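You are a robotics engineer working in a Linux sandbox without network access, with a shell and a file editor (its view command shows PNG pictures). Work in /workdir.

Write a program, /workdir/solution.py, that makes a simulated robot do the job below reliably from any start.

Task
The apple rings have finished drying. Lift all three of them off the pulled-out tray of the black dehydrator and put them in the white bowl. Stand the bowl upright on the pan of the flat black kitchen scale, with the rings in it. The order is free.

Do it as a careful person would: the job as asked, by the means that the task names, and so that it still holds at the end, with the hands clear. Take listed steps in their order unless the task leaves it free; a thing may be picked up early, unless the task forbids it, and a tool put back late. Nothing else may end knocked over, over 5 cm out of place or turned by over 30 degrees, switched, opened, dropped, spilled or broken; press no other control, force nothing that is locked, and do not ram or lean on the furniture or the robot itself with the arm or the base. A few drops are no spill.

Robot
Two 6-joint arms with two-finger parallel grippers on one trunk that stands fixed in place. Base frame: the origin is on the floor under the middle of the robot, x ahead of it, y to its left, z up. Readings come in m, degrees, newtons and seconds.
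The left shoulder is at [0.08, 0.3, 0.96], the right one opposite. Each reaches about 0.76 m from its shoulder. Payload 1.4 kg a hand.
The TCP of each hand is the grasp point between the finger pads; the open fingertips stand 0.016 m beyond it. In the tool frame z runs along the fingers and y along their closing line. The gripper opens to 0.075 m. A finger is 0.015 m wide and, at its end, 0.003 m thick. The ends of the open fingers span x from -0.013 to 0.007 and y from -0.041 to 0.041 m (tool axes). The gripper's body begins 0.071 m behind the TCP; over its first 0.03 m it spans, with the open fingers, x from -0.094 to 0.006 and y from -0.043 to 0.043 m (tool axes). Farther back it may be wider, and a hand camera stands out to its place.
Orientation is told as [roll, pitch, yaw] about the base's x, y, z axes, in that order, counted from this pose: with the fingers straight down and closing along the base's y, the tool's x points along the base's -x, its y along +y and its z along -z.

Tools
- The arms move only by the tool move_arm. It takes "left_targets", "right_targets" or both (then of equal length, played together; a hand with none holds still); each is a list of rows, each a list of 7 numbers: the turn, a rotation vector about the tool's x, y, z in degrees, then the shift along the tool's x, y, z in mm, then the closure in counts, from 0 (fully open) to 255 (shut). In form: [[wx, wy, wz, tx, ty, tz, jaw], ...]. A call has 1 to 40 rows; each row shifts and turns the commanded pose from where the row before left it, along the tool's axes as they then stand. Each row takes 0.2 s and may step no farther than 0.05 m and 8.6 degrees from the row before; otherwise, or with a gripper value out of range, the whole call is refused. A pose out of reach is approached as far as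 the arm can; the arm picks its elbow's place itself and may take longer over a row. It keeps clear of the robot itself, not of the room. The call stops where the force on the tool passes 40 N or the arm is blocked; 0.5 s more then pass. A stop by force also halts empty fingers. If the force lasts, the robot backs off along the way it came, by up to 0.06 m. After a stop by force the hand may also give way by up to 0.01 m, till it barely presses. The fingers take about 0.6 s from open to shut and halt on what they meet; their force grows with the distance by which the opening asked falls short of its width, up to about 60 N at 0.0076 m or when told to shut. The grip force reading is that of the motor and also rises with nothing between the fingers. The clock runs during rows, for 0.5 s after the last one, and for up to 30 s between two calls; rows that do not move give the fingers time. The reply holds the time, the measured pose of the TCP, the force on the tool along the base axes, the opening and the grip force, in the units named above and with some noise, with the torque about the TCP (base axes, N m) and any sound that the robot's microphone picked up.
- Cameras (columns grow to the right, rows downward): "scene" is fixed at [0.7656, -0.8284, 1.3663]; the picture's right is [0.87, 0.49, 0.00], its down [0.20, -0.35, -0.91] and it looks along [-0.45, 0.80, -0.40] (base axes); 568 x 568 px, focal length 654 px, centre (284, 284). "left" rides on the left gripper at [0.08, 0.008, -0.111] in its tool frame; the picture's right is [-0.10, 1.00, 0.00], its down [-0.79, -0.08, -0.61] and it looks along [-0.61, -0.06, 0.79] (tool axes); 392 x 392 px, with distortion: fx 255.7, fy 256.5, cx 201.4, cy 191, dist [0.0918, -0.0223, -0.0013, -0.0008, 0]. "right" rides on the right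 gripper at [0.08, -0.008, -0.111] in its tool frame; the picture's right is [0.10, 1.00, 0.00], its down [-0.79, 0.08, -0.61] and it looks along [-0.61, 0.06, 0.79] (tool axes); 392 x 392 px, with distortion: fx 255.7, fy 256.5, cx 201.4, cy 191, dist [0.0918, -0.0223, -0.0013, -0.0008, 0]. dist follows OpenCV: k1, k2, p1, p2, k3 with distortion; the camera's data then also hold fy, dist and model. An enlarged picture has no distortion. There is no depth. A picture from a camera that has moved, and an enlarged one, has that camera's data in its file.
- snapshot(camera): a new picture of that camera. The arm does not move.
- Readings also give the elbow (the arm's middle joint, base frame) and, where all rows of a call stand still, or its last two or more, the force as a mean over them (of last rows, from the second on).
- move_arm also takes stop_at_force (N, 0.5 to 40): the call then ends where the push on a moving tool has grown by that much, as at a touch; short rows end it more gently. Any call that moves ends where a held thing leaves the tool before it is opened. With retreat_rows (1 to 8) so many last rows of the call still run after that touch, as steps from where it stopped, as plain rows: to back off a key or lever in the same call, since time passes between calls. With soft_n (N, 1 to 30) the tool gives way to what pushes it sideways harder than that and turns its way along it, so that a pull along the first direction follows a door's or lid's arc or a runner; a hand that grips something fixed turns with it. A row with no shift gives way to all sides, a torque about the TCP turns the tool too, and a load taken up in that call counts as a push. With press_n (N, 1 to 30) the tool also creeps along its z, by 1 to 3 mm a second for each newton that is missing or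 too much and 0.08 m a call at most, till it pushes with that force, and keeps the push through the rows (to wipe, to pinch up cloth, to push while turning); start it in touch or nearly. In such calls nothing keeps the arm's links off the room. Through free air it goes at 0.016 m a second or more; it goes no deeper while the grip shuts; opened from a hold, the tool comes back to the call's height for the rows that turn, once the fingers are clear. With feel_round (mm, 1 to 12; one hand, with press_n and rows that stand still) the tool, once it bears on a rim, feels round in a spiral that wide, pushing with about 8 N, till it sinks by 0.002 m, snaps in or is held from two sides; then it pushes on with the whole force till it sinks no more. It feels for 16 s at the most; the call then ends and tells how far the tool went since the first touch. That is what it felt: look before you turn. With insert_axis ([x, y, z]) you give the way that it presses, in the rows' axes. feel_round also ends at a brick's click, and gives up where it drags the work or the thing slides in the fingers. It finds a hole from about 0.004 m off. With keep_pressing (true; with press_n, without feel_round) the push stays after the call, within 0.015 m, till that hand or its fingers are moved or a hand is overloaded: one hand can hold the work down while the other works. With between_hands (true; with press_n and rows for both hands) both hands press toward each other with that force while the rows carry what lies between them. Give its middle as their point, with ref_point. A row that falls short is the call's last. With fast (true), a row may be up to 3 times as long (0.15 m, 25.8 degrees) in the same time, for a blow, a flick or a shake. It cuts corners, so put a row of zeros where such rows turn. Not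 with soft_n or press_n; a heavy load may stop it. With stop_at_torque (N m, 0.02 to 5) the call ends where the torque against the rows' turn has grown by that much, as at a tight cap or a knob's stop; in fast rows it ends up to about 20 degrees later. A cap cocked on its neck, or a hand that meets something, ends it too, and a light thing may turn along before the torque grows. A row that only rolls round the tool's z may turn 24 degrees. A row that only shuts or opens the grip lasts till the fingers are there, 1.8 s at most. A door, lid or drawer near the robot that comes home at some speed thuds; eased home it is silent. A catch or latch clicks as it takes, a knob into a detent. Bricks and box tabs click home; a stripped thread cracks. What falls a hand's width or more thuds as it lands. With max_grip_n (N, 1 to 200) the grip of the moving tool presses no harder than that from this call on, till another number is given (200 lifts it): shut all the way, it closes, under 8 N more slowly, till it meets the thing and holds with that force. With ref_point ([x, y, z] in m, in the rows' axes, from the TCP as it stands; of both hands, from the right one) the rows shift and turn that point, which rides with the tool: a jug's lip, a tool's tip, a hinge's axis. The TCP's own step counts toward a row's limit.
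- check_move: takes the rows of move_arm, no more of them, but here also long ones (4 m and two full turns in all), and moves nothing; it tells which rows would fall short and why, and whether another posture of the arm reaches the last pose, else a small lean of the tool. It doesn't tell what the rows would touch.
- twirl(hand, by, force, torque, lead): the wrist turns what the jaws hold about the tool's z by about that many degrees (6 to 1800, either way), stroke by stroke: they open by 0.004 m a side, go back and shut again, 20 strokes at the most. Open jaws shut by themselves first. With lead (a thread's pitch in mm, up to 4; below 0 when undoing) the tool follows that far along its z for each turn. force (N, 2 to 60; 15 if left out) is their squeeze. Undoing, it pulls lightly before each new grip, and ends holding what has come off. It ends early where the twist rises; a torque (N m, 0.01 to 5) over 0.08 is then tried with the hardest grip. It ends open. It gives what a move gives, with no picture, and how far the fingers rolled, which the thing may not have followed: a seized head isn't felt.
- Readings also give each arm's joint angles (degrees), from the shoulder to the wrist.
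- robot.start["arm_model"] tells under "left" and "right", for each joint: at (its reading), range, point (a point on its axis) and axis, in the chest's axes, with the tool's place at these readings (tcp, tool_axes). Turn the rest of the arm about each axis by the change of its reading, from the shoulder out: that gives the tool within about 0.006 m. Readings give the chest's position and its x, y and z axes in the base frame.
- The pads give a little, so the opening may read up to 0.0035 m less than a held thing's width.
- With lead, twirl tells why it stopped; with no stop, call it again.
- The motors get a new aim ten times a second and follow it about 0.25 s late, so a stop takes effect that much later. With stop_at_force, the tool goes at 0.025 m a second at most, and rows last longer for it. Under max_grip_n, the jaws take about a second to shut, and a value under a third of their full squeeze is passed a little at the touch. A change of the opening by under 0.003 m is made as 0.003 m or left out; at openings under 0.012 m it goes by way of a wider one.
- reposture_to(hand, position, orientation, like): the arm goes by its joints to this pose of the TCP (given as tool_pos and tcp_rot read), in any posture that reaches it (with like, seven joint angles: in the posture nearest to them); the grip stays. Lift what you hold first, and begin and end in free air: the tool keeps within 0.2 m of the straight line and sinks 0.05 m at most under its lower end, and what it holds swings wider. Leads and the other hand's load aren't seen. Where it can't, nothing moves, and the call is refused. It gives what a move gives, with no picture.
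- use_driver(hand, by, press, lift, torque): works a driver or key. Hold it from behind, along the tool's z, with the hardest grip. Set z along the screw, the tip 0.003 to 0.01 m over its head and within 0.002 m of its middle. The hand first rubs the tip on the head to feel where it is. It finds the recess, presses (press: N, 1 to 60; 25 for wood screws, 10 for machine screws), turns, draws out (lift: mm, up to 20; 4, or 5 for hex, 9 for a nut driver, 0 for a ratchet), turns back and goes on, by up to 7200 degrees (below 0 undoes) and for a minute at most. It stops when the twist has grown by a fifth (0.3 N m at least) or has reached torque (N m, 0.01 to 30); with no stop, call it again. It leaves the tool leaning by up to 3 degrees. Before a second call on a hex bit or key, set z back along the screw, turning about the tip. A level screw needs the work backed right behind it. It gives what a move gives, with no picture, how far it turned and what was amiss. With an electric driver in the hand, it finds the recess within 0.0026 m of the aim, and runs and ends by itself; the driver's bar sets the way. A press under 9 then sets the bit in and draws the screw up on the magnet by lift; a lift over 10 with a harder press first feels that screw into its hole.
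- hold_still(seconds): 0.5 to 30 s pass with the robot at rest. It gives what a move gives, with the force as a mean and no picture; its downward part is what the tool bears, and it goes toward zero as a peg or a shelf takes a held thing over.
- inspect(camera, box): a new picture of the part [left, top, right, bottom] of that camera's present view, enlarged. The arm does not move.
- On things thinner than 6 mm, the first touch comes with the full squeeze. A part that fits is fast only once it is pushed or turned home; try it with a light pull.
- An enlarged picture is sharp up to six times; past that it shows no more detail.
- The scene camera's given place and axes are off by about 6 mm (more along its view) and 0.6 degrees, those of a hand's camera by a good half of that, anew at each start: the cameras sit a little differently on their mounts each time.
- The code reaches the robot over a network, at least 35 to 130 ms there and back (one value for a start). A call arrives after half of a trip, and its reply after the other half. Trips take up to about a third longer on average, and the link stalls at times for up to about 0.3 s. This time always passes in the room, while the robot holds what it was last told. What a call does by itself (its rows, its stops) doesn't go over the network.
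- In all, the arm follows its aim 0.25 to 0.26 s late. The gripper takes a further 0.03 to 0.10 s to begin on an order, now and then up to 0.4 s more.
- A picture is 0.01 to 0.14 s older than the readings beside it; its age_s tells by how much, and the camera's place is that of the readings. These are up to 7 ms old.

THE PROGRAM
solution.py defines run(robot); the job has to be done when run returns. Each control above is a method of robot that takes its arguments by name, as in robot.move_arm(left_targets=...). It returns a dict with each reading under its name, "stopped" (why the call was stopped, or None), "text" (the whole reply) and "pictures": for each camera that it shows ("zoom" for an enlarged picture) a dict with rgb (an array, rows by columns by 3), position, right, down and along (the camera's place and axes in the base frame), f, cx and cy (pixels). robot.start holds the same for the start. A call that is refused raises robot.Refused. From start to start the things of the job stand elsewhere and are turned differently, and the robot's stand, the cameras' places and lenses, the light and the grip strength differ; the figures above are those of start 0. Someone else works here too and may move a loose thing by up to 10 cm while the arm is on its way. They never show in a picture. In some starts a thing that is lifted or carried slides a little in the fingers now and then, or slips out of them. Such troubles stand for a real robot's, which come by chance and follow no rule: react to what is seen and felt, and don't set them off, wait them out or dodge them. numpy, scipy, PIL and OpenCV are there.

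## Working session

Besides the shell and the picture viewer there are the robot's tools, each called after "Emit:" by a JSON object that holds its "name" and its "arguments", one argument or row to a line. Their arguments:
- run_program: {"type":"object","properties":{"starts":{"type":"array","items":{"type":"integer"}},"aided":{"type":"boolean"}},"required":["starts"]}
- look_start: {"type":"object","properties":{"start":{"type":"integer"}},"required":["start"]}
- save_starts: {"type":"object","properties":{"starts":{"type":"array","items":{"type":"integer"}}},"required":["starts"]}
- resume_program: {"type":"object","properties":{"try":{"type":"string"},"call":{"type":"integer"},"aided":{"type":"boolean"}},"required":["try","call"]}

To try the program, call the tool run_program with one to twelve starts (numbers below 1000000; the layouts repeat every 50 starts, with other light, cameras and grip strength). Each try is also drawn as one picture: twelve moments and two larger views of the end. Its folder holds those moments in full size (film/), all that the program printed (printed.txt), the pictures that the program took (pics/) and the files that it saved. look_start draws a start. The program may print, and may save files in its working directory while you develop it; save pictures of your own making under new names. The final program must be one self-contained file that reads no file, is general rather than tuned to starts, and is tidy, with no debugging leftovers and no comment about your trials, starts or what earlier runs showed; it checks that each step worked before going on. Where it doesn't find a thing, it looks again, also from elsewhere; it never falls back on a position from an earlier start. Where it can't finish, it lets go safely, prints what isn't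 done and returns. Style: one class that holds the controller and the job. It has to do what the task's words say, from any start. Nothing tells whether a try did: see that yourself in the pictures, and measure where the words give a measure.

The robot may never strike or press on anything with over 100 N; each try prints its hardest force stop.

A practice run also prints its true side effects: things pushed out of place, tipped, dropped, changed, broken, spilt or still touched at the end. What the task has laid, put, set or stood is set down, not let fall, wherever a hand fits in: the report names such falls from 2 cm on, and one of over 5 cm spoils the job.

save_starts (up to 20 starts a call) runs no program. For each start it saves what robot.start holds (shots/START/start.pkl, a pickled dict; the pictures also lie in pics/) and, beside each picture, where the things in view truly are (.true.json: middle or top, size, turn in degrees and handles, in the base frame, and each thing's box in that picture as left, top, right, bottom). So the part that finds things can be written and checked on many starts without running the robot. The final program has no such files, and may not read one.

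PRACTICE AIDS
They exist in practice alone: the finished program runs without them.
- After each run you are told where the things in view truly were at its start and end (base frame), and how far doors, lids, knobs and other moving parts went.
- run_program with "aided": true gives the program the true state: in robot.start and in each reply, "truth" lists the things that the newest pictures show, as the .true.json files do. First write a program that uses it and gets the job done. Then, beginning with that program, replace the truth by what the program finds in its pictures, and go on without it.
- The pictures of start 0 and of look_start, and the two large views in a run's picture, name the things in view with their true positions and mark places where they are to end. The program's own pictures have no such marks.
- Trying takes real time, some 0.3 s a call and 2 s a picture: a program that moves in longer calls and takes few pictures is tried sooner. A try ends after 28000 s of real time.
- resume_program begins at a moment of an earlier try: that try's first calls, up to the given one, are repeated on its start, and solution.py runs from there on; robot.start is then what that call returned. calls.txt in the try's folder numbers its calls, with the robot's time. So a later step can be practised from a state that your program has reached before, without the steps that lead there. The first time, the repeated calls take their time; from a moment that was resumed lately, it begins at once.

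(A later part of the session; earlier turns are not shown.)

```bash
cd /workdir; ls; ls dev runs; wc -l dev/p_*.py; cat dev/mk.sh; cat dev/p_head.py dev/p_init.py
```

```text
dev
pics
runs
shots
solution.py
start0
dev:
a.png
b.png
base.py
cam.py
e1.py
e2.py
e3.py
final.py
jt.py
kin.py
lg.py
m0.png
m1.png
meas.py
mk.sh
mont.py
p_head.py
p_init.py
p_init0.py
p_job.py
p_move.py
p_see.py
ringfit0.py
ringfit1.py
ringfit2.py
see.py
sub.py
t_b.py
t_hand.py
t_scene.py
tail_dev.py
tipfit.py
tr.sh
truth.py
vw.py

runs:
003_start1
004_start0
004_start10
004_start12
004_start13
004_start19
004_start3
005_start12
006_start12
007_start1
008_start10
008_start13
008_start19
008_start3
   60 dev/p_head.py
   27 dev/p_init.py
   14 dev/p_init0.py
  409 dev/p_job.py
  132 dev/p_move.py
  309 dev/p_see.py
  951 total
#!/bin/bash
cd /workdir/dev
cat p_head.py p_init.py p_move.py p_see.py p_job.py > final.py
if [ "$1" = final ]; then cp final.py ../solution.py; else cat final.py tail_dev.py > ../solution.py; fi
python3 -m py_compile ../solution.py && rm -rf ../__pycache__
"""Puts the dried apple rings into the bowl and stands the bowl on the kitchen scale.

Things are found by fitting their outlines to the edges in a picture.  The arms'
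readings are some degrees and millimetres off, so every grip and every set-down is
steered by that hand's own camera, which is first calibrated on the fingertips.
Lengths are in metres, angles in degrees, places in the base frame.
"""
from types import SimpleNamespace

import cv2
import numpy as np
from scipy.spatial.transform import Rotation

HANDS = ("left", "right")
UP = np.array([0.0, 0.0, 1.0])
FINGERS_DOWN = np.diag([-1.0, 1.0, -1.0])

# The workplace: the stretch of counter to search, and a height that clears what stands on it.
COUNTER_Z = 0.91
HEIGHT_DOUBT = 0.03
WORK_ZONE = np.array([[0.28, -0.70], [0.85, 0.60]])
TRAVEL_Z = COUNTER_Z + 0.125

# The things.  A ring's place is the middle of its upper face, the bowl's the middle
# of its foot, the scale's the middle of its top.
RING_COUNT = 3
RING_RADIUS = 0.032
RING_THICKNESS = 0.006
BOWL_RADIUS = 0.0748
BOWL_WALL = 0.004
BOWL_RIM_Z = 0.067
BOWL_SPHERE_Z = 0.072
BOWL_FOOT_RADIUS = 0.034
BOWL_WALL_SLOPE = 20.0
SCALE_HALF = np.array([0.110, 0.085])
SCALE_CORNER_RADIUS = 0.022
SCALE_HEIGHT = 0.018
SCALE_DISPLAY = np.array([[-0.100, -0.030], [-0.0756, -0.030], [-0.0756, 0.030], [-0.100, 0.030]])
PAN_OFFSET = 0.018
PAN_HALF = 0.07
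TRAY_HEIGHT = 0.031
RING_GRIP_N = 4
BOWL_GRIP_N = 35

# The gripper, in tool axes.  Finger points are measured from the finger's inner face.
FULL_OPENING = 0.075
FINGERTIP = np.array([0.004, 0.0, 0.016])
PINCH_DEPTH = 0.0042
FINGER_OUTLINE = np.array([[0.006, 0.0067, -0.008], [0.005, 0.0036, 0.0145], [0.0053, 0.0023, 0.016],
                           [0.0053, 0.0, 0.016], [-0.0055, -0.001, 0.010], [-0.0142, -0.001, -0.001]])
FINGER_HULL = np.array([[0.007, 0.0, 0.016], [0.007, 0.004, 0.016], [-0.007, 0.0, 0.016], [-0.02, 0.0, 0.0],
                        [-0.09, 0.0, -0.05], [-0.09, 0.02, -0.06], [0.007, 0.0, -0.06], [0.007, 0.026, -0.058]])
BODY_HULL = np.array([[x, y, z] for x in (-0.094, 0.007) for y in (-0.065, 0.065) for z in (-0.1, -0.05)])
CLEAR_SIGHT = np.array([-0.29, 0.0, 0.957])

# The arms: a posture with the elbow up, and the least bend that the elbow is to keep.
POSTURE = np.array([0.0, 30.0, 0.0, 80.0, 20.0, 90.0, 0.0])
ELBOW, LEAST_ELBOW_BEND = 3, 28.0


class AppleRingJob:
    """The controller and the job.  A step that goes wrong raises RuntimeError and is tried afresh."""

    def __init__(self, robot):
        self.robot = robot
        self.reading = robot.start
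        self.models = self._models()
        self.arms = {hand: self._arm(hand) for hand in HANDS}
        self.bowl = self.scale = self.bowl_brought_to = None
        self.loose_rings = []
        self.rings_in_bowl = 0

    def _arm(self, hand):
        """One arm's build, and what is known about its state."""
        start = self.robot.start
        model, picture = start["arm_model"][hand], start["pictures"][hand]
        chest, chest_axes = np.array(start["chest position"]), np.array(start["chest axes"])
        place, axes = self._read(hand)
        limits = np.array(model["range"], float)
        limits[ELBOW, 0] = LEAST_ELBOW_BEND
        camera = axes.T @ (picture["position"] - place)
        return SimpleNamespace(
            angles=np.array(model["at"]), limits=limits, points=chest + model["point"] @ chest_axes,
            directions=model["axis"] @ chest_axes, tcp=chest + model["tcp"] @ chest_axes,
            tool=(model["tool_axes"] @ chest_axes).T, aim=(place, axes), jaw=0, lean=np.eye(3), held=None,
            camera_axes=axes.T @ self._camera_axes(picture), camera_given=camera, camera_place=camera, calibrated=False)
```

```bash
cd /workdir; cat dev/p_move.py
```

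```text
    # ------------------------------------------------------------------ geometry

    @staticmethod
    def _turn(axis, angle):
        return Rotation.from_euler(axis, angle, degrees=True).as_matrix()

    @staticmethod
    def _angle(rotation):
        return np.degrees(Rotation.from_matrix(rotation).magnitude())

    @staticmethod
    def _gap(one, other):
        """The distance between two places, seen from above."""
        return np.linalg.norm((one - other)[..., :2], axis=-1)

    def _azimuth(self, hand, place):
        x, y, _ = place - self.arms[hand].points[0]
        return np.degrees(np.arctan2(y, x))

    def _outward(self, hand, place):
        return self._turn("z", self._azimuth(hand, place))[:, 0]

    def _pointing(self, azimuth, tilt):
        """Tool axes with the fingers tilted outward from straight down, and closing across."""
        return self._turn("z", azimuth) @ self._turn("y", -tilt) @ FINGERS_DOWN

    def _reaches(self, hand, place, axes):
        """Whether the joints can put the TCP at this pose."""
        arm = self.arms[hand]
        angles = POSTURE + self._azimuth(hand, place) * np.eye(len(POSTURE))[0]
        for _ in range(25):
            turn, shift, points, directions = np.eye(3), np.zeros(3), [], []
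            steps = Rotation.from_rotvec(arm.directions * (angles - arm.angles)[:, None], degrees=True).as_matrix()
            for point, direction, step in zip(arm.points, arm.directions, steps):
                points.append(turn @ point + shift)
                directions.append(turn @ direction)
                turn, shift = turn @ step, shift + turn @ (point - step @ point)
            tcp = turn @ arm.tcp + shift
            miss = np.r_[place - tcp, 0.2 * Rotation.from_matrix(axes @ (turn @ arm.tool).T).as_rotvec()]
            if np.linalg.norm(miss) < 3e-4:
                return True
            jacobian = np.c_[np.cross(directions, tcp - points), 0.2 * np.array(directions)]
            change = np.linalg.solve(jacobian @ jacobian.T + 1e-4 * np.eye(len(angles)), jacobian @ miss)
            angles = np.clip(angles + np.clip(np.degrees(change), -25, 25), *arm.limits.T)
        return False

    def _at_ease(self, hand, place, axes, sag=0.008):
        """Whether a true pose is in reach with enough to spare for making up the arm's sag."""
        spare = sag * (UP + 0.6 * self._outward(hand, place))
        return self._reaches(hand, place + spare, self._lean(hand, place).T @ axes)

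    def _drawn_in(self, hand, place, axes):
        """This place or, where it is out of reach, the nearest one toward the arm that is not."""
        for back in np.arange(0.0, 0.25, 0.003):
            nearer = place - back * self._outward(hand, place)
            if self._reaches(hand, nearer, axes):
                return nearer
        raise RuntimeError(f"the {hand} arm cannot take up a pose")

    # ------------------------------------------------------------------ moving

    def _read(self, hand):
        turn = Rotation.from_euler("xyz", self.reading[hand + "_tcp_rot"], degrees=True)
        return np.array(self.reading[hand + "_tool_pos"]), turn.as_matrix() @ FINGERS_DOWN

    def _lean(self, hand, place):
        """The turn from the tool's axes as read to its true ones; it goes round with the arm."""
        turn = self._turn("z", self._azimuth(hand, place))
        return turn @ self.arms[hand].lean @ turn.T

    def _pose(self, hand):
        place, axes = self._read(hand)
        return place, self._lean(hand, place) @ axes

    def _opening(self, hand):
        return self.reading[hand + "_grip_width"]

    def _play(self, hand, rows, **options):
        rows = [[*map(float, row), self.arms[hand].jaw] for row in rows]
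        for first in range(0, len(rows), 40):
            self.reading = self.robot.move_arm(**{hand + "_targets": rows[first:first + 40]}, **options)
            if self.reading["stopped"]:
                self.arms[hand].aim = self._read(hand)
                raise RuntimeError(f"the {hand} arm stopped: {self.reading['stopped']}")

    def _aim(self, hand, place, axes, pace):
        """Moves the commanded pose along a line to this one, by no more than pace a row."""
        start, start_axes = self.arms[hand].aim
        turn = Rotation.from_matrix(start_axes.T @ axes).as_rotvec(degrees=True)
        count = 1 + int(max(np.linalg.norm(place - start), np.linalg.norm(turn) * 0.005) / pace)
        passed = start_axes @ Rotation.from_rotvec(np.outer(range(count), turn / count), degrees=True).as_matrix()
        self.arms[hand].aim = place, axes
        self._play(hand, [np.r_[turn, 1000 * (place - start) @ before] / count for before in passed])

    def _go(self, hand, place, axes, within=0.012, pace=0.04):
        """Goes to a true pose, aiming past it by as much as the soft joints trail, until it is there."""
        arm = self.arms[hand]
        axes = self._lean(hand, place).T @ axes
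        for _ in range(6):
            now, now_axes = self._read(hand)
            if np.linalg.norm(place - now) < within and self._angle(axes @ now_axes.T) < 1 + 300 * within:
                break
            trail = Rotation.from_matrix(arm.aim[1] @ now_axes.T).as_rotvec(degrees=True)
            aim_axes = Rotation.from_rotvec(np.clip(trail, -8, 8), degrees=True).as_matrix() @ axes
            aim = self._drawn_in(hand, place + np.clip(arm.aim[0] - now, [-0.025, -0.025, -0.009], 0.035), aim_axes)
            if np.linalg.norm(aim - arm.aim[0]) < 0.0007 and self._angle(aim_axes @ arm.aim[1].T) < 0.7:
                break
            self._aim(hand, aim, aim_axes, pace)

    def _rise(self, hand, height=TRAVEL_Z, pace=0.04):
        place, axes = self._pose(hand)
        if place[2] < height - 0.01:
            self._go(hand, self._drawn_in(hand, np.r_[place[:2], height], axes), axes, pace=pace)

    def _travel(self, hand, place, axes, within=0.012):
        """Goes up, across over everything on the counter, and down to a pose."""
        if self._gap(place, self._pose(hand)[0]) > 0.03 or self._angle(axes @ self._pose(hand)[1].T) > 20:
            self._rise(hand)
            self._go(hand, self._drawn_in(hand, np.r_[place[:2], max(place[2], TRAVEL_Z)], axes), axes)
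        self._go(hand, place, axes, within, pace=0.025)

    def _park(self, hand):
        """Draws the hand back in front of its shoulder, out of the other one's way."""
        place = np.r_[self.arms[hand].points[0, :2] + [0.24, 0.0], TRAVEL_Z + 0.02]
        self._travel(hand, place, self._pointing(0, 15), within=0.03)

    def _grip(self, hand, opening, force=None):
        arm, jaw = self.arms[hand], int(round(255 * (1 - min(opening / FULL_OPENING, 1))))
        if jaw != arm.jaw:
            arm.jaw = jaw
            self._play(hand, np.zeros((3, 6)), **({"max_grip_n": force} if force else {}))
```

```bash
cd /workdir; cat dev/p_see.py
```

```text
    # ------------------------------------------------------------------ pictures

    def _snapshot(self, camera):
        picture = self.robot.snapshot(camera=camera)["pictures"][camera]
        if camera in HANDS:
            self._calibrate(camera, picture)
        return self._view(camera, picture)

    @staticmethod
    def _camera_axes(picture):
        return Rotation.from_matrix(np.column_stack([picture[k] for k in ("right", "down", "along")])).as_matrix()

    def _view(self, camera, picture):
        """A picture with its camera's pose; a hand's camera is corrected and its gripper masked."""
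        axes = self._camera_axes(picture)
        view = SimpleNamespace(
            camera=camera, rgb=np.asarray(picture["rgb"], np.float32), edges={},
            axes=axes, origin=np.array(picture["position"], float),
            focal=np.array([picture["f"], picture.get("fy", picture["f"])]),
            centre=np.array([picture["cx"], picture["cy"]]), dist=np.array(picture.get("dist", np.zeros(5))))
        view.free = np.ones(view.rgb.shape[:2], np.uint8)
        if camera in HANDS:
            arm = self.arms[camera]
            read = axes @ arm.camera_axes.T
            view.tcp = view.origin - read @ arm.camera_given
            view.tool = self._lean(camera, view.tcp) @ read
            view.axes = view.tool @ arm.camera_axes
            view.origin = view.tcp + view.tool @ arm.camera_place
            finger = FINGER_HULL + [0.0, self._opening(camera) / 2, 0.0]
            for hull in (finger, finger * [1, -1, 1], BODY_HULL):
                self._mask(view, view.tcp + hull @ view.tool.T)
        return view

    def _mask(self, view, points):
        """Marks what the convex body through these points covers as hidden."""
        hull = cv2.convexHull(np.round(self._project(view, points)).astype(np.int32))
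        cv2.fillConvexPoly(view.free, hull, 0)
        cv2.polylines(view.free, [hull], True, 0, 5)

    @staticmethod
    def _project(view, points):
        local = (points - view.origin) @ view.axes
        depth = np.maximum(local[..., 2], 0.005)
        x, y = local[..., 0] / depth, local[..., 1] / depth
        k1, k2, p1, p2, k3 = view.dist
        r2 = np.minimum(x * x + y * y, 2.0)
        gain = 1 + r2 * (k1 + r2 * (k2 + r2 * k3)) + 2 * p1 * y + 2 * p2 * x
        return np.stack([x * gain + p2 * r2, y * gain + p1 * r2], -1) * view.focal + view.centre

    @staticmethod
    def _lookup(image, pixels):
        """The image's values at these pixels, zero outside it."""
        col, row = np.round(pixels[..., 0]).astype(int), np.round(pixels[..., 1]).astype(int)
        inside = (col >= 2) & (row >= 2) & (col < image.shape[1] - 2) & (row < image.shape[0] - 2)
        values = image[np.where(inside, row, 0), np.where(inside, col, 0)]
        return values * inside.reshape(inside.shape + (1,) * (image.ndim - 2))

    @staticmethod
    def _edges(view, model):
        """The model's mix of colours, and the distance to its nearest edge for each of 16 directions.

        The first 16 maps tell light-to-dark from dark-to-light, the last 16 do not.
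        """
        if model.name not in view.edges:
            image = cv2.GaussianBlur(np.maximum(view.rgb @ np.float32(model.mix), 0), (0, 0), 0.7)
            soft = cv2.GaussianBlur(np.sqrt(image + 10), (0, 0), 0.8) * 100
            gx, gy = cv2.Sobel(soft, cv2.CV_32F, 1, 0), cv2.Sobel(soft, cv2.CV_32F, 0, 1)
            found = cv2.Canny(gx.astype(np.int16), gy.astype(np.int16), 35, 70, L2gradient=True) > 0
            if model.pale:
                width, level = model.pale
                pale = cv2.erode(view.rgb[..., 1], np.ones((width, width), np.uint8)) > level
                found &= cv2.dilate(np.uint8(pale), np.ones((width + 6, width + 6), np.uint8)) > 0
            angle = np.arctan2(gy, gx)
            maps = [cv2.distanceTransform(np.uint8(~(found & (np.cos(angle - k * np.pi / 8) > 0.93))), cv2.DIST_L2, 3)
                    for k in range(16)]
            maps += [np.minimum(maps[k], maps[k - 8]) for k in range(16)]
            view.edges[model.name] = image, np.minimum(maps, 1000)
        return view.edges[model.name]

    # ------------------------------------------------------------------ outlines
    # An outline takes poses (rows of x, y, z, two slopes of the thing's axis, further
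    # values) and gives short segments, anticlockwise from above, and for each whether the
    # inside is lighter (1), darker (-1) or either (0), and whether it can be seen.

    @staticmethod
    def _frames(poses, yaw=0.0):
        axis = np.column_stack([poses[:, 3:5], np.ones(len(poses))])
        axis /= np.linalg.norm(axis, axis=1, keepdims=True)
        yaw = np.broadcast_to(yaw, len(poses))
        side = np.cross(axis, np.column_stack([np.cos(yaw), np.sin(yaw), 0 * yaw]))
        side /= np.linalg.norm(side, axis=1, keepdims=True)
        return np.stack([np.cross(side, axis), side, axis], 1)

    @staticmethod
    def _circle(count):
        turn = np.linspace(0, 2 * np.pi, count + 1)
        return turn, np.column_stack([np.cos(turn), np.sin(turn), 0 * turn])

    @staticmethod
    def _polyline(corners, counts):
        pieces = [np.linspace(a, b, n, endpoint=False) for a, b, n in zip(corners, corners[1:], counts)]
        return np.vstack(pieces + [corners[-1]])

    def _ring_outline(self, view, poses, detail):
        turn, circle = self._circle(20 * detail)
        radius = RING_RADIUS + poses[:, 5:6] * np.cos(5 * turn) + poses[:, 6:7] * np.sin(5 * turn)
        points = poses[:, None, :3] + (radius[..., None] * circle) @ self._frames(poses)
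        return points[:, :-1], points[:, 1:], np.ones(len(turn) - 1), True

    def _bowl_outline(self, view, poses, detail):
        frames = self._frames(poses)
        axis = frames[:, 2]
        rim = poses[:, None, :3] + (self._circle(24 * detail)[1] * BOWL_RADIUS + UP * BOWL_RIM_Z) @ frames
        middle = poses[:, :3] + axis * BOWL_SPHERE_Z
        sight = view.origin - middle
        ratio = np.minimum(BOWL_RADIUS / np.linalg.norm(sight, axis=1), 0.99)[:, None, None]
        sight /= np.linalg.norm(sight, axis=1, keepdims=True)
        side = np.cross(axis, sight)
        side /= np.linalg.norm(side, axis=1, keepdims=True)
        turn = np.linspace(-1.5, 1.5, 12 * detail + 1)[:, None]
        round_it = np.sin(turn) * side[:, None] - np.cos(turn) * np.cross(sight, side)[:, None]
        wall = middle[:, None] + BOWL_RADIUS * (ratio * sight[:, None] + np.sqrt(1 - ratio ** 2) * round_it)
        height = ((wall[:, 1:] + wall[:, :-1]) / 2 - poses[:, None, :3]) @ axis[..., None]
        shown = np.hstack([np.ones((len(poses), 24 * detail), bool), abs(height[..., 0] - 0.037) < 0.025])
        near_rim = ((rim[:, 1:] - middle[:, None]) * sight[:, None]).sum(-1) > 0.02
        sign = np.hstack([near_rim, np.zeros((len(poses), 12 * detail))])
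        return np.hstack([rim[:, :-1], wall[:, :-1]]), np.hstack([rim[:, 1:], wall[:, 1:]]), sign, shown

    def _scale_outline(self, view, poses, detail):
        corners = [np.r_[(SCALE_HALF - SCALE_CORNER_RADIUS) * [np.sign(np.cos(a)), np.sign(np.sin(a))], 0.0]
                   + SCALE_CORNER_RADIUS * np.array([np.cos(a + b), np.sin(a + b), 0.0])
                   for a in np.radians([45, 135, 225, 315]) for b in np.radians([-45, -15, 15, 45])]
        body = self._polyline(corners + corners[:1], [1, 1, 1, 4 * detail, 1, 1, 1, 3 * detail] * 2)
        display = self._polyline(np.c_[SCALE_DISPLAY[[0, 1, 2, 3, 0]], np.zeros(5)], [detail, 3 * detail] * 2)
        frames = self._frames(poses, poses[:, 5])
        first, last = (poses[:, None, :3] + np.vstack([body[part], display[part]]) @ frames
                       for part in (slice(None, -1), slice(1, None)))
        sign = np.r_[-np.ones(len(body) - 1), np.ones(len(display) - 1)]
        facing = (np.cross(last - first, UP) * (view.origin - first)).sum(-1) > 0
        flank = 0.005 * (facing & (sign < 0))[..., None] * UP
        return first - flank, last - flank, sign, True

    def _finger_outline(self, view, poses, detail):
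        finger = self._polyline(FINGER_OUTLINE + [0.0, FULL_OPENING / 2, 0.0], [14, 1, 2, 5, 6])
        other = finger[::-1] * [1, -1, 1]
        first, last = (view.tcp + (np.vstack([finger[part], other[part]]) + poses[:, None]) @ view.tool.T
                       for part in (slice(None, -1), slice(1, None)))
        return first, last, -np.ones(first.shape[1]), True

    def _segments(self, view, model, poses, detail):
        """An outline in the picture: its points, their inward normals, signs and visibility."""
        first, last, sign, shown = model.outline(view, poses, detail)
        first, last = self._project(view, first), self._project(view, last)
        along = last - first
        normals = np.stack([along[..., 1], -along[..., 0]], -1)
        normals /= np.linalg.norm(normals, axis=-1, keepdims=True) + 1e-9
        pixels = (first + last) / 2
        return pixels, normals, np.broadcast_to(sign, pixels.shape[:2]), shown & (self._lookup(view.free, pixels) > 0)

    def _match(self, view, model, poses, slack, detail=1):
        """For each pose: how well each outline point lies on an edge (0 to 1), and whether it is in sight."""
        distances = self._edges(view, model)[1]
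        pixels, normals, sign, shown = self._segments(view, model, poses, detail)
        direction = np.round(np.arctan2(normals[..., 1], normals[..., 0]) * 8 / np.pi).astype(int)
        layer = (direction + 8 * (sign < 0)) % 16 + 16 * (sign == 0)
        col, row = (np.where(shown, np.round(pixels[..., k]), 0).astype(int) for k in (0, 1))
        return np.maximum(1 - (distances[layer, row, col] / slack) ** 2, 0) * shown, shown

    def _fit(self, view, model, pose, spread, reaches):
        """Draws an outline onto the edges near it; spread says how far each value may stray."""
        image = self._edges(view, model)[0]
        spread = np.asarray(spread, float)
        offset = np.zeros(len(spread))
        for reach in reaches:
            poses = pose + (offset + np.vstack([0 * offset, 0.001 * np.eye(len(spread))])) * spread
            pixels, normals, sign, shown = self._segments(view, model, poses, 3)
            pixels, normals, sign = pixels[:, shown[0]], normals[0, shown[0]], sign[0, shown[0], None]
            if len(sign) < 12:
                break
            steps = np.arange(-reach - 0.5, reach + 0.6, 0.25)
            probes = np.float32(pixels[0][:, None] + normals[:, None] * steps[:, None])
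            profile = cv2.remap(image, probes, None, cv2.INTER_LINEAR, borderMode=cv2.BORDER_REPLICATE)
            slope, steps = profile[:, 4:] - profile[:, :-4], steps[2:-2]
            slope = np.where(sign == 0, abs(slope), slope * sign)
            best = (slope * np.exp(-0.25 * (steps / reach) ** 2)).argmax(1)
            strength = np.clip(slope[np.arange(len(best)), best] / 6, 0, 1) * (best > 0) * (best < len(steps) - 1)
            jacobian = ((pixels[1:] - pixels[0]) * normals).sum(-1).T / 0.001
            change = np.zeros(len(spread))
            for _ in range(5):
                weight = strength / (1 + ((steps[best] - jacobian @ change) * 4 / reach) ** 2) ** 1.5
                change = np.linalg.solve(jacobian.T * weight @ jacobian + np.eye(len(spread)),
                                         jacobian.T * weight @ steps[best] - offset)
            offset += change
        pose = pose + offset * spread
        hits, shown = self._match(view, model, pose[None], 2.0, 3)
        return SimpleNamespace(pose=pose, place=pose[:3], axis=self._frames(pose[None])[0, 2] if len(pose) > 3 else UP,
                               view=view, hits=hits[0], shown=shown[0],
                               support=hits.sum() / max(shown.sum(), 0.6 * shown.size))

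    def _guesses(self, view, model, height, near, within):
        """Poses that cover the view at about this height, each with the pixels it may be off by."""
        poses, slacks = [], []
        size, farthest = view.free.shape[0], 0.6 if view.camera in HANDS else 2.0
        for distance in np.exp(np.arange(np.log(0.08), np.log(farthest), model.step / model.radius)):
            slack = max(model.step * view.focal[0] / distance, 3.0)
            margin = 0.5 * model.radius * view.focal[0] / distance
            pixels = np.stack(np.meshgrid(*[np.arange(-margin, size + margin, slack)] * 2), -1).reshape(-1, 2)
            rays = np.c_[(pixels - view.centre) / view.focal, np.ones(len(pixels))] @ view.axes.T
            places = view.origin + distance * rays / np.linalg.norm(rays, axis=1, keepdims=True)
            keep = (abs(places[:, 2] - height) < HEIGHT_DOUBT) & (view.origin[2] - places[:, 2] > 0.27 * distance)
            keep &= ((places[:, :2] > WORK_ZONE[0]) & (places[:, :2] < WORK_ZONE[1])).all(1)
            if near is not None:
                keep &= np.linalg.norm(places[:, :2] - near[:2], axis=1) < within
            for rest in model.rests:
                for slope in model.slopes:
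                    poses.append(np.c_[places[keep], np.tile([*(slope * view.axes[:2, 2]), *rest], (keep.sum(), 1))])
                    slacks.append(np.full((keep.sum(), 1), slack))
        return np.vstack(poses), np.vstack(slacks)

    def _find(self, view, model, near=None, within=0.14):
        """All things of one kind that the view shows, anywhere or near a place, the clearest first."""
        height = model.height if near is None else near[2]
        poses, slacks = self._guesses(view, model, height, near, within)
        scores = np.zeros(len(poses))
        for first in range(0, len(poses), 4000):
            part = slice(first, first + 4000)
            hits, shown = self._match(view, model, poses[part], slacks[part])
            scores[part] = hits.sum(1) / np.maximum(shown.sum(1), 0.7 * shown.shape[1])
        fits = []
        while len(fits) < model.tries and scores.max(initial=0) > 0.3:
            best = scores.argmax()
            scores[self._beside(view, poses[:, :3], poses[best, :3]) < model.apart] = 0
            slack = slacks[best, 0]
            fits.append(self._fit(view, model, poses[best], model.spread, (1.5 * slack, slack, 3, 2, 2)))
        found = []
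        for fit in sorted(fits, key=lambda fit: -fit.support):
            fresh = all(self._beside(view, fit.place, other.place) > 0.5 * model.radius for other in found)
            if fresh and abs(fit.place[2] - height) < HEIGHT_DOUBT + 0.02 and model.check(view, fit):
                found.append(fit)
        return found

    @staticmethod
    def _beside(view, places, other):
        """How far these places lie beside the line of sight to the other one."""
        sight = (other - view.origin) / np.linalg.norm(other - view.origin)
        return np.linalg.norm(np.cross(places - other, sight), axis=-1)

    def _colours(self, view, points):
        pixels = self._project(view, points)
        return self._lookup(view.rgb, pixels)[self._lookup(view.free, pixels) > 0]

    def _is_ring(self, view, fit):
        """A pale face with red skin along the side that is turned to the camera."""
        circle = self._circle(36)[1] @ self._frames(fit.pose[None])[0]
        sight = (view.origin - fit.place) * [1, 1, 0]
        near_side = circle[circle @ sight > 0.4 * np.linalg.norm(sight)]
        skin = self._colours(view, fit.place + near_side * RING_RADIUS - fit.axis * 0.0035)
        face = self._colours(view, fit.place + circle * 0.021)
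        if fit.support < 0.6 or fit.shown.mean() < 0.55 or len(skin) < 4 or len(face) < 12:
            return False
        red = skin[:, 0] > 1.35 * skin[:, 1:].max(1) + 4
        return red.mean() > 0.4 and np.median(face[:, 1] / (face[:, 0] + 1)) > 0.75

    def _is_bowl(self, view, fit):
        inside = self._colours(view, fit.place + fit.axis * BOWL_RIM_Z + self._circle(24)[1] * 0.055)
        if fit.support < 0.55 or fit.shown.mean() < 0.4 or len(inside) < 6 or fit.axis[2] < 0.96:
            return False
        red, green, blue = np.median(inside, 0)
        return green > 70 and blue > 0.55 * red

    @staticmethod
    def _is_scale(view, fit):
        """Both the body's outline and the display's, which makes up the last 24 points."""
        display = fit.hits[-24:].sum() / max(fit.shown[-24:].sum(), 12)
        return fit.support > 0.55 and display > 0.6 and fit.shown.mean() > 0.4

    def _models(self):
        """For each kind of thing: its outline, its test, how to search for it and from where to look at it."""
        def model(name, outline, **special):
            usual = dict(mix=(0.3, 0.4, 0.3), pale=None, rests=[()], slopes=[-0.06, 0.0, 0.06], tries=14,
                         focus=np.zeros(3), distance=0.26)
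            return SimpleNamespace(name=name, outline=outline, **{**usual, **special})

        spread = [0.02, 0.02, 0.02, 0.07, 0.07]
        return SimpleNamespace(
            ring=model("ring", self._ring_outline, check=self._is_ring, radius=RING_RADIUS, step=0.003, apart=0.008,
                       height=COUNTER_Z + 0.02, mix=(0.0, 1.3, -0.6), pale=(3, 85), rests=[(0.0, 0.0)],
                       spread=spread + [0.001, 0.001]),
            bowl=model("bowl", self._bowl_outline, check=self._is_bowl, radius=BOWL_RADIUS, step=0.004, apart=0.008,
                       height=COUNTER_Z + 0.005, pale=(7, 55), spread=spread, focus=0.045 * UP),
            scale=model("scale", self._scale_outline, check=self._is_scale, radius=0.12, step=0.009, apart=0.008,
                        height=COUNTER_Z + SCALE_HEIGHT, rests=np.radians(np.arange(0, 360, 7.5))[:, None],
                        slopes=[0.0], spread=spread + [0.1], focus=np.array([-0.055, 0.0, 0.0]), distance=0.29),
            fingers=model("fingers", self._finger_outline, mix=(1.0, 0.0, 0.0)))

    def _calibrate(self, hand, picture):
        """Finds where the camera truly sits, once a picture shows both open fingertips clearly."""
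        arm = self.arms[hand]
        if arm.calibrated or self._opening(hand) < FULL_OPENING - 0.001:
            return
        view = self._view(hand, picture)
        view.free[:] = 1
        steps = np.arange(-0.01, 0.0101, 0.00125)
        shifts = np.stack(np.meshgrid(steps, steps, steps), -1).reshape(-1, 3)
        shift = shifts[self._match(view, self.models.fingers, shifts, 3.0)[0].sum(1).argmax()]
        fit = self._fit(view, self.models.fingers, shift, [0.01] * 3, (3, 2, 2))
        if min(half.mean() for half in np.split(fit.hits, 2)) > 0.55:
            arm.camera_place, arm.calibrated = arm.camera_given - fit.place, True
```

```bash
cd /workdir; cat dev/p_job.py
```

```text
    # ------------------------------------------------------------------ looking

    def _face(self, hand, place, distance):
        """Takes the hand to where its camera sees this place clear of the fingers, as steeply as it can."""
        for tilt in range(10, 46, 5):
            axes = self._pointing(self._azimuth(hand, place), tilt)
            tcp = place - axes @ (self.arms[hand].camera_place + distance * CLEAR_SIGHT)
            tcp[2] = max(tcp[2], TRAVEL_Z)
            if self._at_ease(hand, tcp, axes):
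                break
        self._travel(hand, self._drawn_in(hand, tcp, axes), axes)

    def _see(self, view, model, near=None, within=0.14):
        """Finds things at rest.  They lie level, so a tilt they seem to have corrects the hand's lean."""
        fits = self._find(view, model, near, within)
        if near is not None:
            fits.sort(key=lambda fit: self._gap(fit.place, near))
        if fits and view.camera in HANDS:
            arm = self.arms[view.camera]
            correction = Rotation.from_rotvec(np.cross(fits[0].axis, UP)).as_matrix()
            turn = self._turn("z", self._azimuth(view.camera, view.tcp))
            lean = turn.T @ correction @ turn @ arm.lean
            if self._angle(lean) < 7:
                arm.lean = lean
                view.tool, view.axes = correction @ view.tool, correction @ view.axes
                view.origin = view.tcp + correction @ (view.origin - view.tcp)
                for fit in fits:
                    fit.axis = correction @ fit.axis
                    fit.pose[:5] = *(view.tcp + correction @ (fit.place - view.tcp)), *(fit.axis[:2] / fit.axis[2])
        return fits

    def _lookouts(self, hand, model, hint):
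        """Places worth a look: the hint, what the scene camera shows, then all the counter in reach."""
        if hint is not None:
            yield hint
        for fit in self._find(self._snapshot("scene"), model):
            yield np.r_[fit.place[:2], model.height]
        foot = self.arms[hand].points[0]
        for radius in (0.5, 0.38):
            for azimuth in -np.sign(foot[1]) * np.array([25, 0, 48, -20]):
                yield np.r_[foot[:2] + radius * self._turn("z", azimuth)[:2, 0], model.height]

    def _look_for(self, hand, model, known):
        for place in self._lookouts(hand, model, known and known.place):
            self._face(hand, place + self._turn("z", self._azimuth(hand, place)) @ model.focus, model.distance)
            view = self._snapshot(hand)
            fits = self._see(view, model, place, 0.25)
            if fits:
                return fits[0]
        raise RuntimeError(f"the {model.name} is not to be seen")

    def _look_for_bowl(self, hand):
        self.bowl = self._look_for(hand, self.models.bowl, self.bowl)

    def _look_for_scale(self):
        self.scale = self._look_for("right", self.models.scale, self.scale)

    def _note_rings(self, view, near=None):
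        """Brings the list of loose rings up to date for the part of the counter that this view shows."""
        fits = self._see(view, self.models.ring, near, 0.4)
        found = [fit.place for fit in fits if not self._lies_in_bowl(view, fit.place)]
        hidden = [ring for ring in self.loose_rings
                  if not self._lookup(view.free, self._project(view, ring + 0.04 * self._circle(8)[1])).all()]
        self.loose_rings = found + [ring for ring in hidden if all(self._gap(ring, new) > 0.05 for new in found)]
        return found

    def _lies_in_bowl(self, view, ring):
        around = self._colours(view, ring + 0.042 * self._circle(24)[1])
        if len(around) and np.percentile(around[:, 1], 30) < 50:
            return False
        bowls = self._find(view, self.models.bowl, ring - 0.015 * UP, 0.06) or [self.bowl]
        return self._gap(bowls[0].place, ring) < 0.055

    def _look_for_rings(self):
        """Looks from one place after another until a loose ring turns up."""
        for hand in HANDS:
            self._take_over(hand)
            for place in self._lookouts(hand, self.models.ring, None):
                if self._gap(place, self.bowl.place) > 0.055:
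                    self._face(hand, place, self.models.ring.distance)
                    if self._note_rings(self._snapshot(hand)):
                        return

    def _take_over(self, hand):
        """Clears the other hand out of the way."""
        self._park("left" if hand == "right" else "right")

    # ------------------------------------------------------------------ the rings

    def _ring_grip(self, hand, ring):
        """A pose with the fingertips down on either side of the ring and clear of other things, or None."""
        outline = np.array([[x, side * y, 0.0] for x, y in ((0.0, 0.043), (-0.03, 0.055), (-0.06, 0.06), (-0.14, 0.02))
                            for side in (1, -1)])
        others = [other for other in self.loose_rings if self._gap(other, ring) > 0.04]
        for swing in (0, 15, -15, 30, -30, 45, -45):
            azimuth = self._azimuth(hand, ring) + swing
            gripper = ring + outline @ self._turn("z", azimuth).T
            if self._gap(gripper, self.bowl.place).min() < BOWL_RADIUS + 0.005:
                continue
            if any(self._gap(gripper[:2], other).min() < RING_RADIUS + 0.004 for other in others):
                continue
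            for tilt, short in ((38, 0), (42, 0), (45, 0), (48, 0), (48, 0.006)):
                axes = self._pointing(azimuth, tilt)
                place = ring - PINCH_DEPTH * UP - short * self._outward(hand, ring) - axes @ FINGERTIP
                if self._at_ease(hand, place, axes):
                    return place, axes
        return None

    def _ring_drop(self, hand, most_tilt=50):
        """Places for the TCP over the bowl and low inside it, and the tool's axes there; or None."""
        bowl = self.bowl.place
        outward = self._outward(hand, bowl)
        for tilt in range(34, most_tilt + 1, 2):
            axes = self._pointing(self._azimuth(hand, bowl), tilt)
            beyond = min(0.003 + 0.0011 * (tilt - 34), 0.014)
            height = 0.021 + 0.0004 * (tilt - 34) + 0.004 * self.rings_in_bowl
            inside = bowl + beyond * outward + height * UP - axes @ FINGERTIP
            over = bowl - 0.02 * outward + (BOWL_RIM_Z + 0.018) * UP - axes @ FINGERTIP
            if self._at_ease(hand, inside, axes, 0.004) and self._at_ease(hand, over, axes, 0.004):
                return over, inside, axes
        return None

    def _pick_ring(self, hand, ring):
        self._face(hand, ring, self.models.ring.distance)
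        found = self._note_rings(self._snapshot(hand), ring)
        if not found:
            self.loose_rings = [other for other in self.loose_rings if other is not ring]
            raise RuntimeError("a ring is no longer where it was seen")
        ring, hover = found[0], 0.05
        for _ in range(6):
            grip = self._ring_grip(hand, ring)
            if grip is None:
                raise RuntimeError(f"the {hand} hand cannot get at a ring")
            place, axes = grip
            if hover == 0:
                break
            self._travel(hand, self._drawn_in(hand, place + hover * UP, axes), axes, within=0.004)
            fits = self._see(self._snapshot(hand), self.models.ring, ring)
            if not fits:
                raise RuntimeError("a ring went out of sight")
            moved = np.linalg.norm(fits[0].place - ring)
            hover = 0.05 if moved > 0.03 else 0.022 if moved > 0.005 or hover > 0.03 else 0
            ring = fits[0].place
            self.loose_rings = [ring] + [other for other in self.loose_rings if self._gap(other, ring) > 0.04]
        else:
            raise RuntimeError("the hand does not come to rest over a ring")
        self._go(hand, place, axes, within=0.0018, pace=0.008)
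        self._grip(hand, 0.0, RING_GRIP_N)
        self.arms[hand].held = SimpleNamespace(name="ring", place=place, axes=axes, width=(0.045, 0.068))
        self._check_hold(hand)
        self._go(hand, self._drawn_in(hand, place + 0.028 * UP, axes), axes, within=0.006, pace=0.01)
        self._check_hold(hand)
        self.loose_rings = self.loose_rings[1:]

    def _check_hold(self, hand):
        held = self.arms[hand].held
        if not held.width[0] < self._opening(hand) < held.width[1]:
            raise RuntimeError(f"the {held.name} is not between the fingers")

    def _put_ring(self, hand):
        """Carries the ring low up to the bowl, lifts it over the rim and lets it go just above the bottom."""
        for _ in range(4):
            drop = self._ring_drop(hand)
            if drop is None:
                raise RuntimeError(f"the {hand} hand cannot reach into the bowl")
            over, inside, axes = drop
            place = self._pose(hand)[0]
            gap = self._gap(place, over)
            if gap > 0.19:
                place = over + (place - over) * 0.16 / gap
                place[2] = max(self._pose(hand)[0][2], over[2] - 0.035)
                self._go(hand, place, self._pointing(self._azimuth(hand, place), 40), pace=0.025)
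            self._rise(hand, over[2] + 0.005, pace=0.02)
            self._go(hand, over, axes, within=0.005, pace=0.025)
            self._check_hold(hand)
            view, expected = self._snapshot(hand), self.bowl.place
            ring = view.tcp + view.tool @ FINGERTIP + 0.035 * self._circle(12)[1]
            self._mask(view, np.vstack([ring - 0.002 * UP, ring + 0.008 * UP]))
            fits = self._see(view, self.models.bowl, expected)
            if fits:
                self.bowl = fits[0]
            else:
                self._look_for_bowl(hand)
            if fits and np.linalg.norm(self.bowl.place - expected) < 0.012:
                break
        else:
            raise RuntimeError("the hand does not come to rest over the bowl")
        over, inside, axes = self._ring_drop(hand) or drop
        self._go(hand, inside, axes, within=0.003, pace=0.01)
        self._check_hold(hand)
        self._grip(hand, self._opening(hand) + 0.008)
        self.arms[hand].held = None
        self.rings_in_bowl += 1
        self._go(hand, inside - 0.085 * axes[:, 2] + 0.012 * UP, axes, pace=0.015)
        self._grip(hand, FULL_OPENING)

    # ------------------------------------------------------------------ the bowl

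    def _bowl_grip(self, bowl):
        """A pose that pinches the near rim: along the wall, or leaning out as far as the reach demands."""
        for tilt in np.arange(BOWL_WALL_SLOPE, 40, 2):
            axes = self._pointing(self._azimuth("right", bowl), tilt) @ self._turn("z", 90)
            place = bowl + (BOWL_WALL - BOWL_RADIUS) * self._outward("right", bowl) + (BOWL_RIM_Z - 0.011) * UP
            if self._at_ease("right", place, axes, sag=0.02):
                break
        return place, axes

    def _pick_bowl(self):
        self._grip("right", 0.045)
        for _ in range(5):
            bowl = self.bowl.place
            place, axes = self._bowl_grip(bowl)
            self._travel("right", place - 0.035 * axes[:, 2] + 0.02 * UP, axes, within=0.005)
            fits = self._see(self._snapshot("right"), self.models.bowl, bowl)
            if not fits:
                raise RuntimeError("the bowl went out of sight")
            self.bowl = fits[0]
            if np.linalg.norm(self.bowl.place - bowl) < 0.008:
                break
        else:
            raise RuntimeError("the hand does not come to rest over the bowl's rim")
        place, axes = self._bowl_grip(self.bowl.place)
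        self._go("right", place, axes, within=0.003, pace=0.012)
        self._grip("right", 0.0, BOWL_GRIP_N)
        self.arms["right"].held = SimpleNamespace(name="bowl", place=place, axes=axes, width=(0.0015, 0.022),
                                                  foot=(self.bowl.place - place) @ axes, axis=UP @ axes)
        self._check_hold("right")

    def _hold_bowl_at(self, foot, within, pace):
        """Moves the held bowl until its foot is at this place, as level as the reach allows."""
        held = self.arms["right"].held
        azimuth = self._azimuth("right", foot)
        level = self._pointing(azimuth, BOWL_WALL_SLOPE) @ self._turn("z", 90)
        level = Rotation.from_rotvec(np.cross(level @ held.axis, UP)).as_matrix() @ level
        for tilt in range(0, 20, 2):
            axes = self._pointing(azimuth, tilt) @ self._pointing(azimuth, 0).T @ level
            if self._at_ease("right", foot - axes @ held.foot, axes, sag=0.016):
                break
        dip = BOWL_FOOT_RADIUS * np.sin(np.radians(tilt))
        self._go("right", foot + dip * UP - axes @ held.foot, axes, within, pace)
        self._check_hold("right")

    def _watch_bowl(self):
        """Sees how the bowl now sits in the fingers; gives the view, with the bowl masked."""
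        view, held = self._snapshot("right"), self.arms["right"].held
        fits = self._find(view, self.models.bowl, view.tcp + view.tool @ held.foot, 0.04)
        if not fits:
            raise RuntimeError("the bowl does not sit well in the fingers")
        held.foot, held.axis = (fits[0].place - view.tcp) @ view.tool, fits[0].axis @ view.tool
        circle = self._circle(24)[1]
        shell = np.vstack([radius * circle + z * UP for radius, z in ((0.036, 0), (0.058, 0.024), (0.071, 0.046),
                                                                      (0.077, 0.07))])
        self._mask(view, fits[0].place + shell @ self._frames(fits[0].pose[None])[0])
        return view

    def _carry_bowl(self, goal, lift, recheck=None):
        """Takes the bowl to the goal, this high over where it stands; recheck may amend the goal from a view."""
        self._pick_bowl()
        start = self.bowl.place
        height = start[2] + lift
        self._hold_bowl_at(np.r_[start[:2], height], 0.005, 0.008)
        self._watch_bowl()
        self._hold_bowl_at(np.r_[start[:2], height], 0.005, 0.008)
        self._hold_bowl_at(np.r_[goal[:2], height], 0.005, 0.015)
        view = self._watch_bowl()
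        if recheck:
            goal = np.r_[recheck(view)[:2], goal[2]]
            self._hold_bowl_at(np.r_[goal[:2], height], 0.005, 0.015)
        self._hold_bowl_at(goal, 0.002, 0.005)
        self._grip("right", 0.035)
        self.arms["right"].held = None
        place, axes = self._pose("right")
        self._go("right", place - 0.035 * axes[:, 2] + 0.025 * UP, axes, pace=0.012)
        self._grip("right", FULL_OPENING)
        self.bowl.pose[:3] = goal
        self._look_for_bowl("right")

    def _room_by_tray(self):
        """How far the tray's side lies to the left of the bowl's middle, as the left hand sees it."""
        ring = min(self.loose_rings, key=lambda place: self._gap(place, self.bowl.place))
        self._take_over("left")
        self._face("left", 0.4 * ring + 0.6 * self.bowl.place + 0.02 * UP, 0.3)
        view = self._snapshot("left")
        bowl = (self._see(view, self.models.bowl, self.bowl.place) or [self.bowl])[0].place
        along = min(place[0] for place in self.loose_rings) + np.arange(-0.04, 0.06, 0.004)
        rooms = np.arange(0.04, ring[1] - bowl[1] - RING_RADIUS, 0.002)
        lines = [self._colours(view, np.array([[x, bowl[1] + room, bowl[2] + TRAY_HEIGHT] for x in along]))
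                 for room in rooms]
        light = np.array([np.log(np.percentile(line[:, 1], 30) + 5) if len(line) > 8 else np.nan for line in lines])
        steps = np.nan_to_num([light[k - 5:k].mean() - light[k:k + 5].mean() for k in range(5, len(light) - 4)])
        return rooms[5 + steps.argmax()] if steps.max(initial=0) > 0.4 else None

    def _loading_place(self):
        """The free spot beside the tray that is nearest to the left arm; the counter reaches as far as the scale."""
        room = self._room_by_tray()
        self._take_over("right")
        self._look_for_scale()
        self._look_for_bowl("right")
        bowl = self.bowl.place
        scale_axes = self._turn("z", np.degrees(self.scale.pose[5]))[:, :2]
        xs = self.scale.place[0] - SCALE_HALF @ abs(scale_axes[0]) + BOWL_FOOT_RADIUS + np.arange(0, 0.2, 0.004)
        ys = bowl[1] + (room - BOWL_RADIUS - 0.003 if room else 0.0) - np.arange(0, 0.1, 0.004)
        spots = np.stack(np.meshgrid(xs, ys, self.scale.place[2] - SCALE_HEIGHT), -1).reshape(-1, 3)
        free = np.linalg.norm(np.maximum(abs((spots - self.scale.place) @ scale_axes) - SCALE_HALF, 0), axis=1) > 0.065
        for ring in self.loose_rings:
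            free &= self._gap(spots, ring) > 0.13
        spot = min(spots[free], key=lambda spot: self._gap(spot, self.arms["left"].points[0]), default=bowl)
        return np.r_[spot[:2], bowl[2] - SCALE_HEIGHT * self._bowl_on_pan()]

    def _bring_bowl(self):
        """Stands the bowl where the left hand reaches into it with ease, unless it is about there already."""
        spot = self._loading_place()
        foot = self.arms["left"].points[0]
        if self._gap(spot, foot) < self._gap(self.bowl.place, foot) - 0.012:
            self._carry_bowl(spot, 0.015)
        self.bowl_brought_to = self.bowl.place

    def _pan(self):
        return self.scale.place + PAN_OFFSET * self._turn("z", np.degrees(self.scale.pose[5]))[:, 0]

    def _bowl_on_pan(self):
        return (self.scale is not None and self.bowl.axis[2] > 0.99
                and self._gap(self.bowl.place, self._pan()) < PAN_HALF - BOWL_FOOT_RADIUS - 0.011)

    def _pan_beneath(self, view):
        """The pan's middle, as a view past the held bowl shows it."""
        fits = self._see(view, self.models.scale, self.scale.place)
        if fits:
            self.scale = fits[0]
        return self._pan()

    def _weigh_bowl(self):
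        self._take_over("right")
        self._look_for_scale()
        self._look_for_bowl("right")
        if not self._bowl_on_pan():
            pan = self._pan()
            self._carry_bowl(np.r_[pan[:2], self.bowl.place[2] + SCALE_HEIGHT], SCALE_HEIGHT + 0.016, self._pan_beneath)
            self._look_for_scale()

    # ------------------------------------------------------------------ the job

    def _advance(self):
        """Does the next thing that is still to be done; tells whether there was one."""
        if self.bowl is None:
            self._take_over("right")
            self._look_for_bowl("right")
        if self.rings_in_bowl < RING_COUNT and not self.loose_rings:
            self._look_for_rings()
        for hand in HANDS[::-1] if self._bowl_on_pan() else HANDS:
            rings = [ring for ring in self.loose_rings if self._ring_grip(hand, ring)]
            brought = self.bowl_brought_to is not None and self._gap(self.bowl.place, self.bowl_brought_to) < 0.03
            if rings and hand == "left" and not brought and not self._ring_drop(hand, most_tilt=42):
                self._bring_bowl()
                return True
            if rings and self._ring_drop(hand):
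                self._take_over(hand)
                if self.bowl.view.camera != hand:
                    self._look_for_bowl(hand)
                    return True
                self._pick_ring(hand, min(rings, key=lambda ring: self._gap(ring, self.bowl.place)))
                self._put_ring(hand)
                return True
        if not self._bowl_on_pan():
            self._weigh_bowl()
            return True
        return False

    def _let_go(self, hand):
        """Puts back what the hand still holds, and lifts it clear."""
        arm = self.arms[hand]
        held, arm.held = arm.held, None
        if held and self._opening(hand) > 0.0015:
            place, axes = self._pose(hand)
            if self._gap(place, held.place) > 0.02:
                self._rise(hand, held.place[2] + (0.035 if held.name == "bowl" else 0.08), pace=0.01)
                above = np.r_[held.place[:2], self._pose(hand)[0][2]]
                self._go(hand, self._drawn_in(hand, above, held.axes), held.axes, pace=0.015)
            self._go(hand, held.place, held.axes, within=0.003, pace=0.008)
            self._grip(hand, self._opening(hand) + 0.03)
        self._rise(hand, pace=0.02)
        if arm.jaw:
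            self._grip(hand, FULL_OPENING)

    def _clear_hands(self):
        for hand in HANDS:
            try:
                self._let_go(hand)
                self._park(hand)
            except (RuntimeError, self.robot.Refused) as setback:
                print(f"While drawing back: {setback}.")

    def run(self):
        for hand in HANDS:
            self._calibrate(hand, self.robot.start["pictures"][hand])
        self._clear_hands()
        for _ in range(24):
            try:
                if not self._advance():
                    break
            except (RuntimeError, self.robot.Refused) as setback:
                print(f"Trying again, as {setback}.")
                self._clear_hands()
        self._clear_hands()
        print(self.rings_in_bowl, self._bowl_on_pan())


def run(robot):
    AppleRingJob(robot).run()
```

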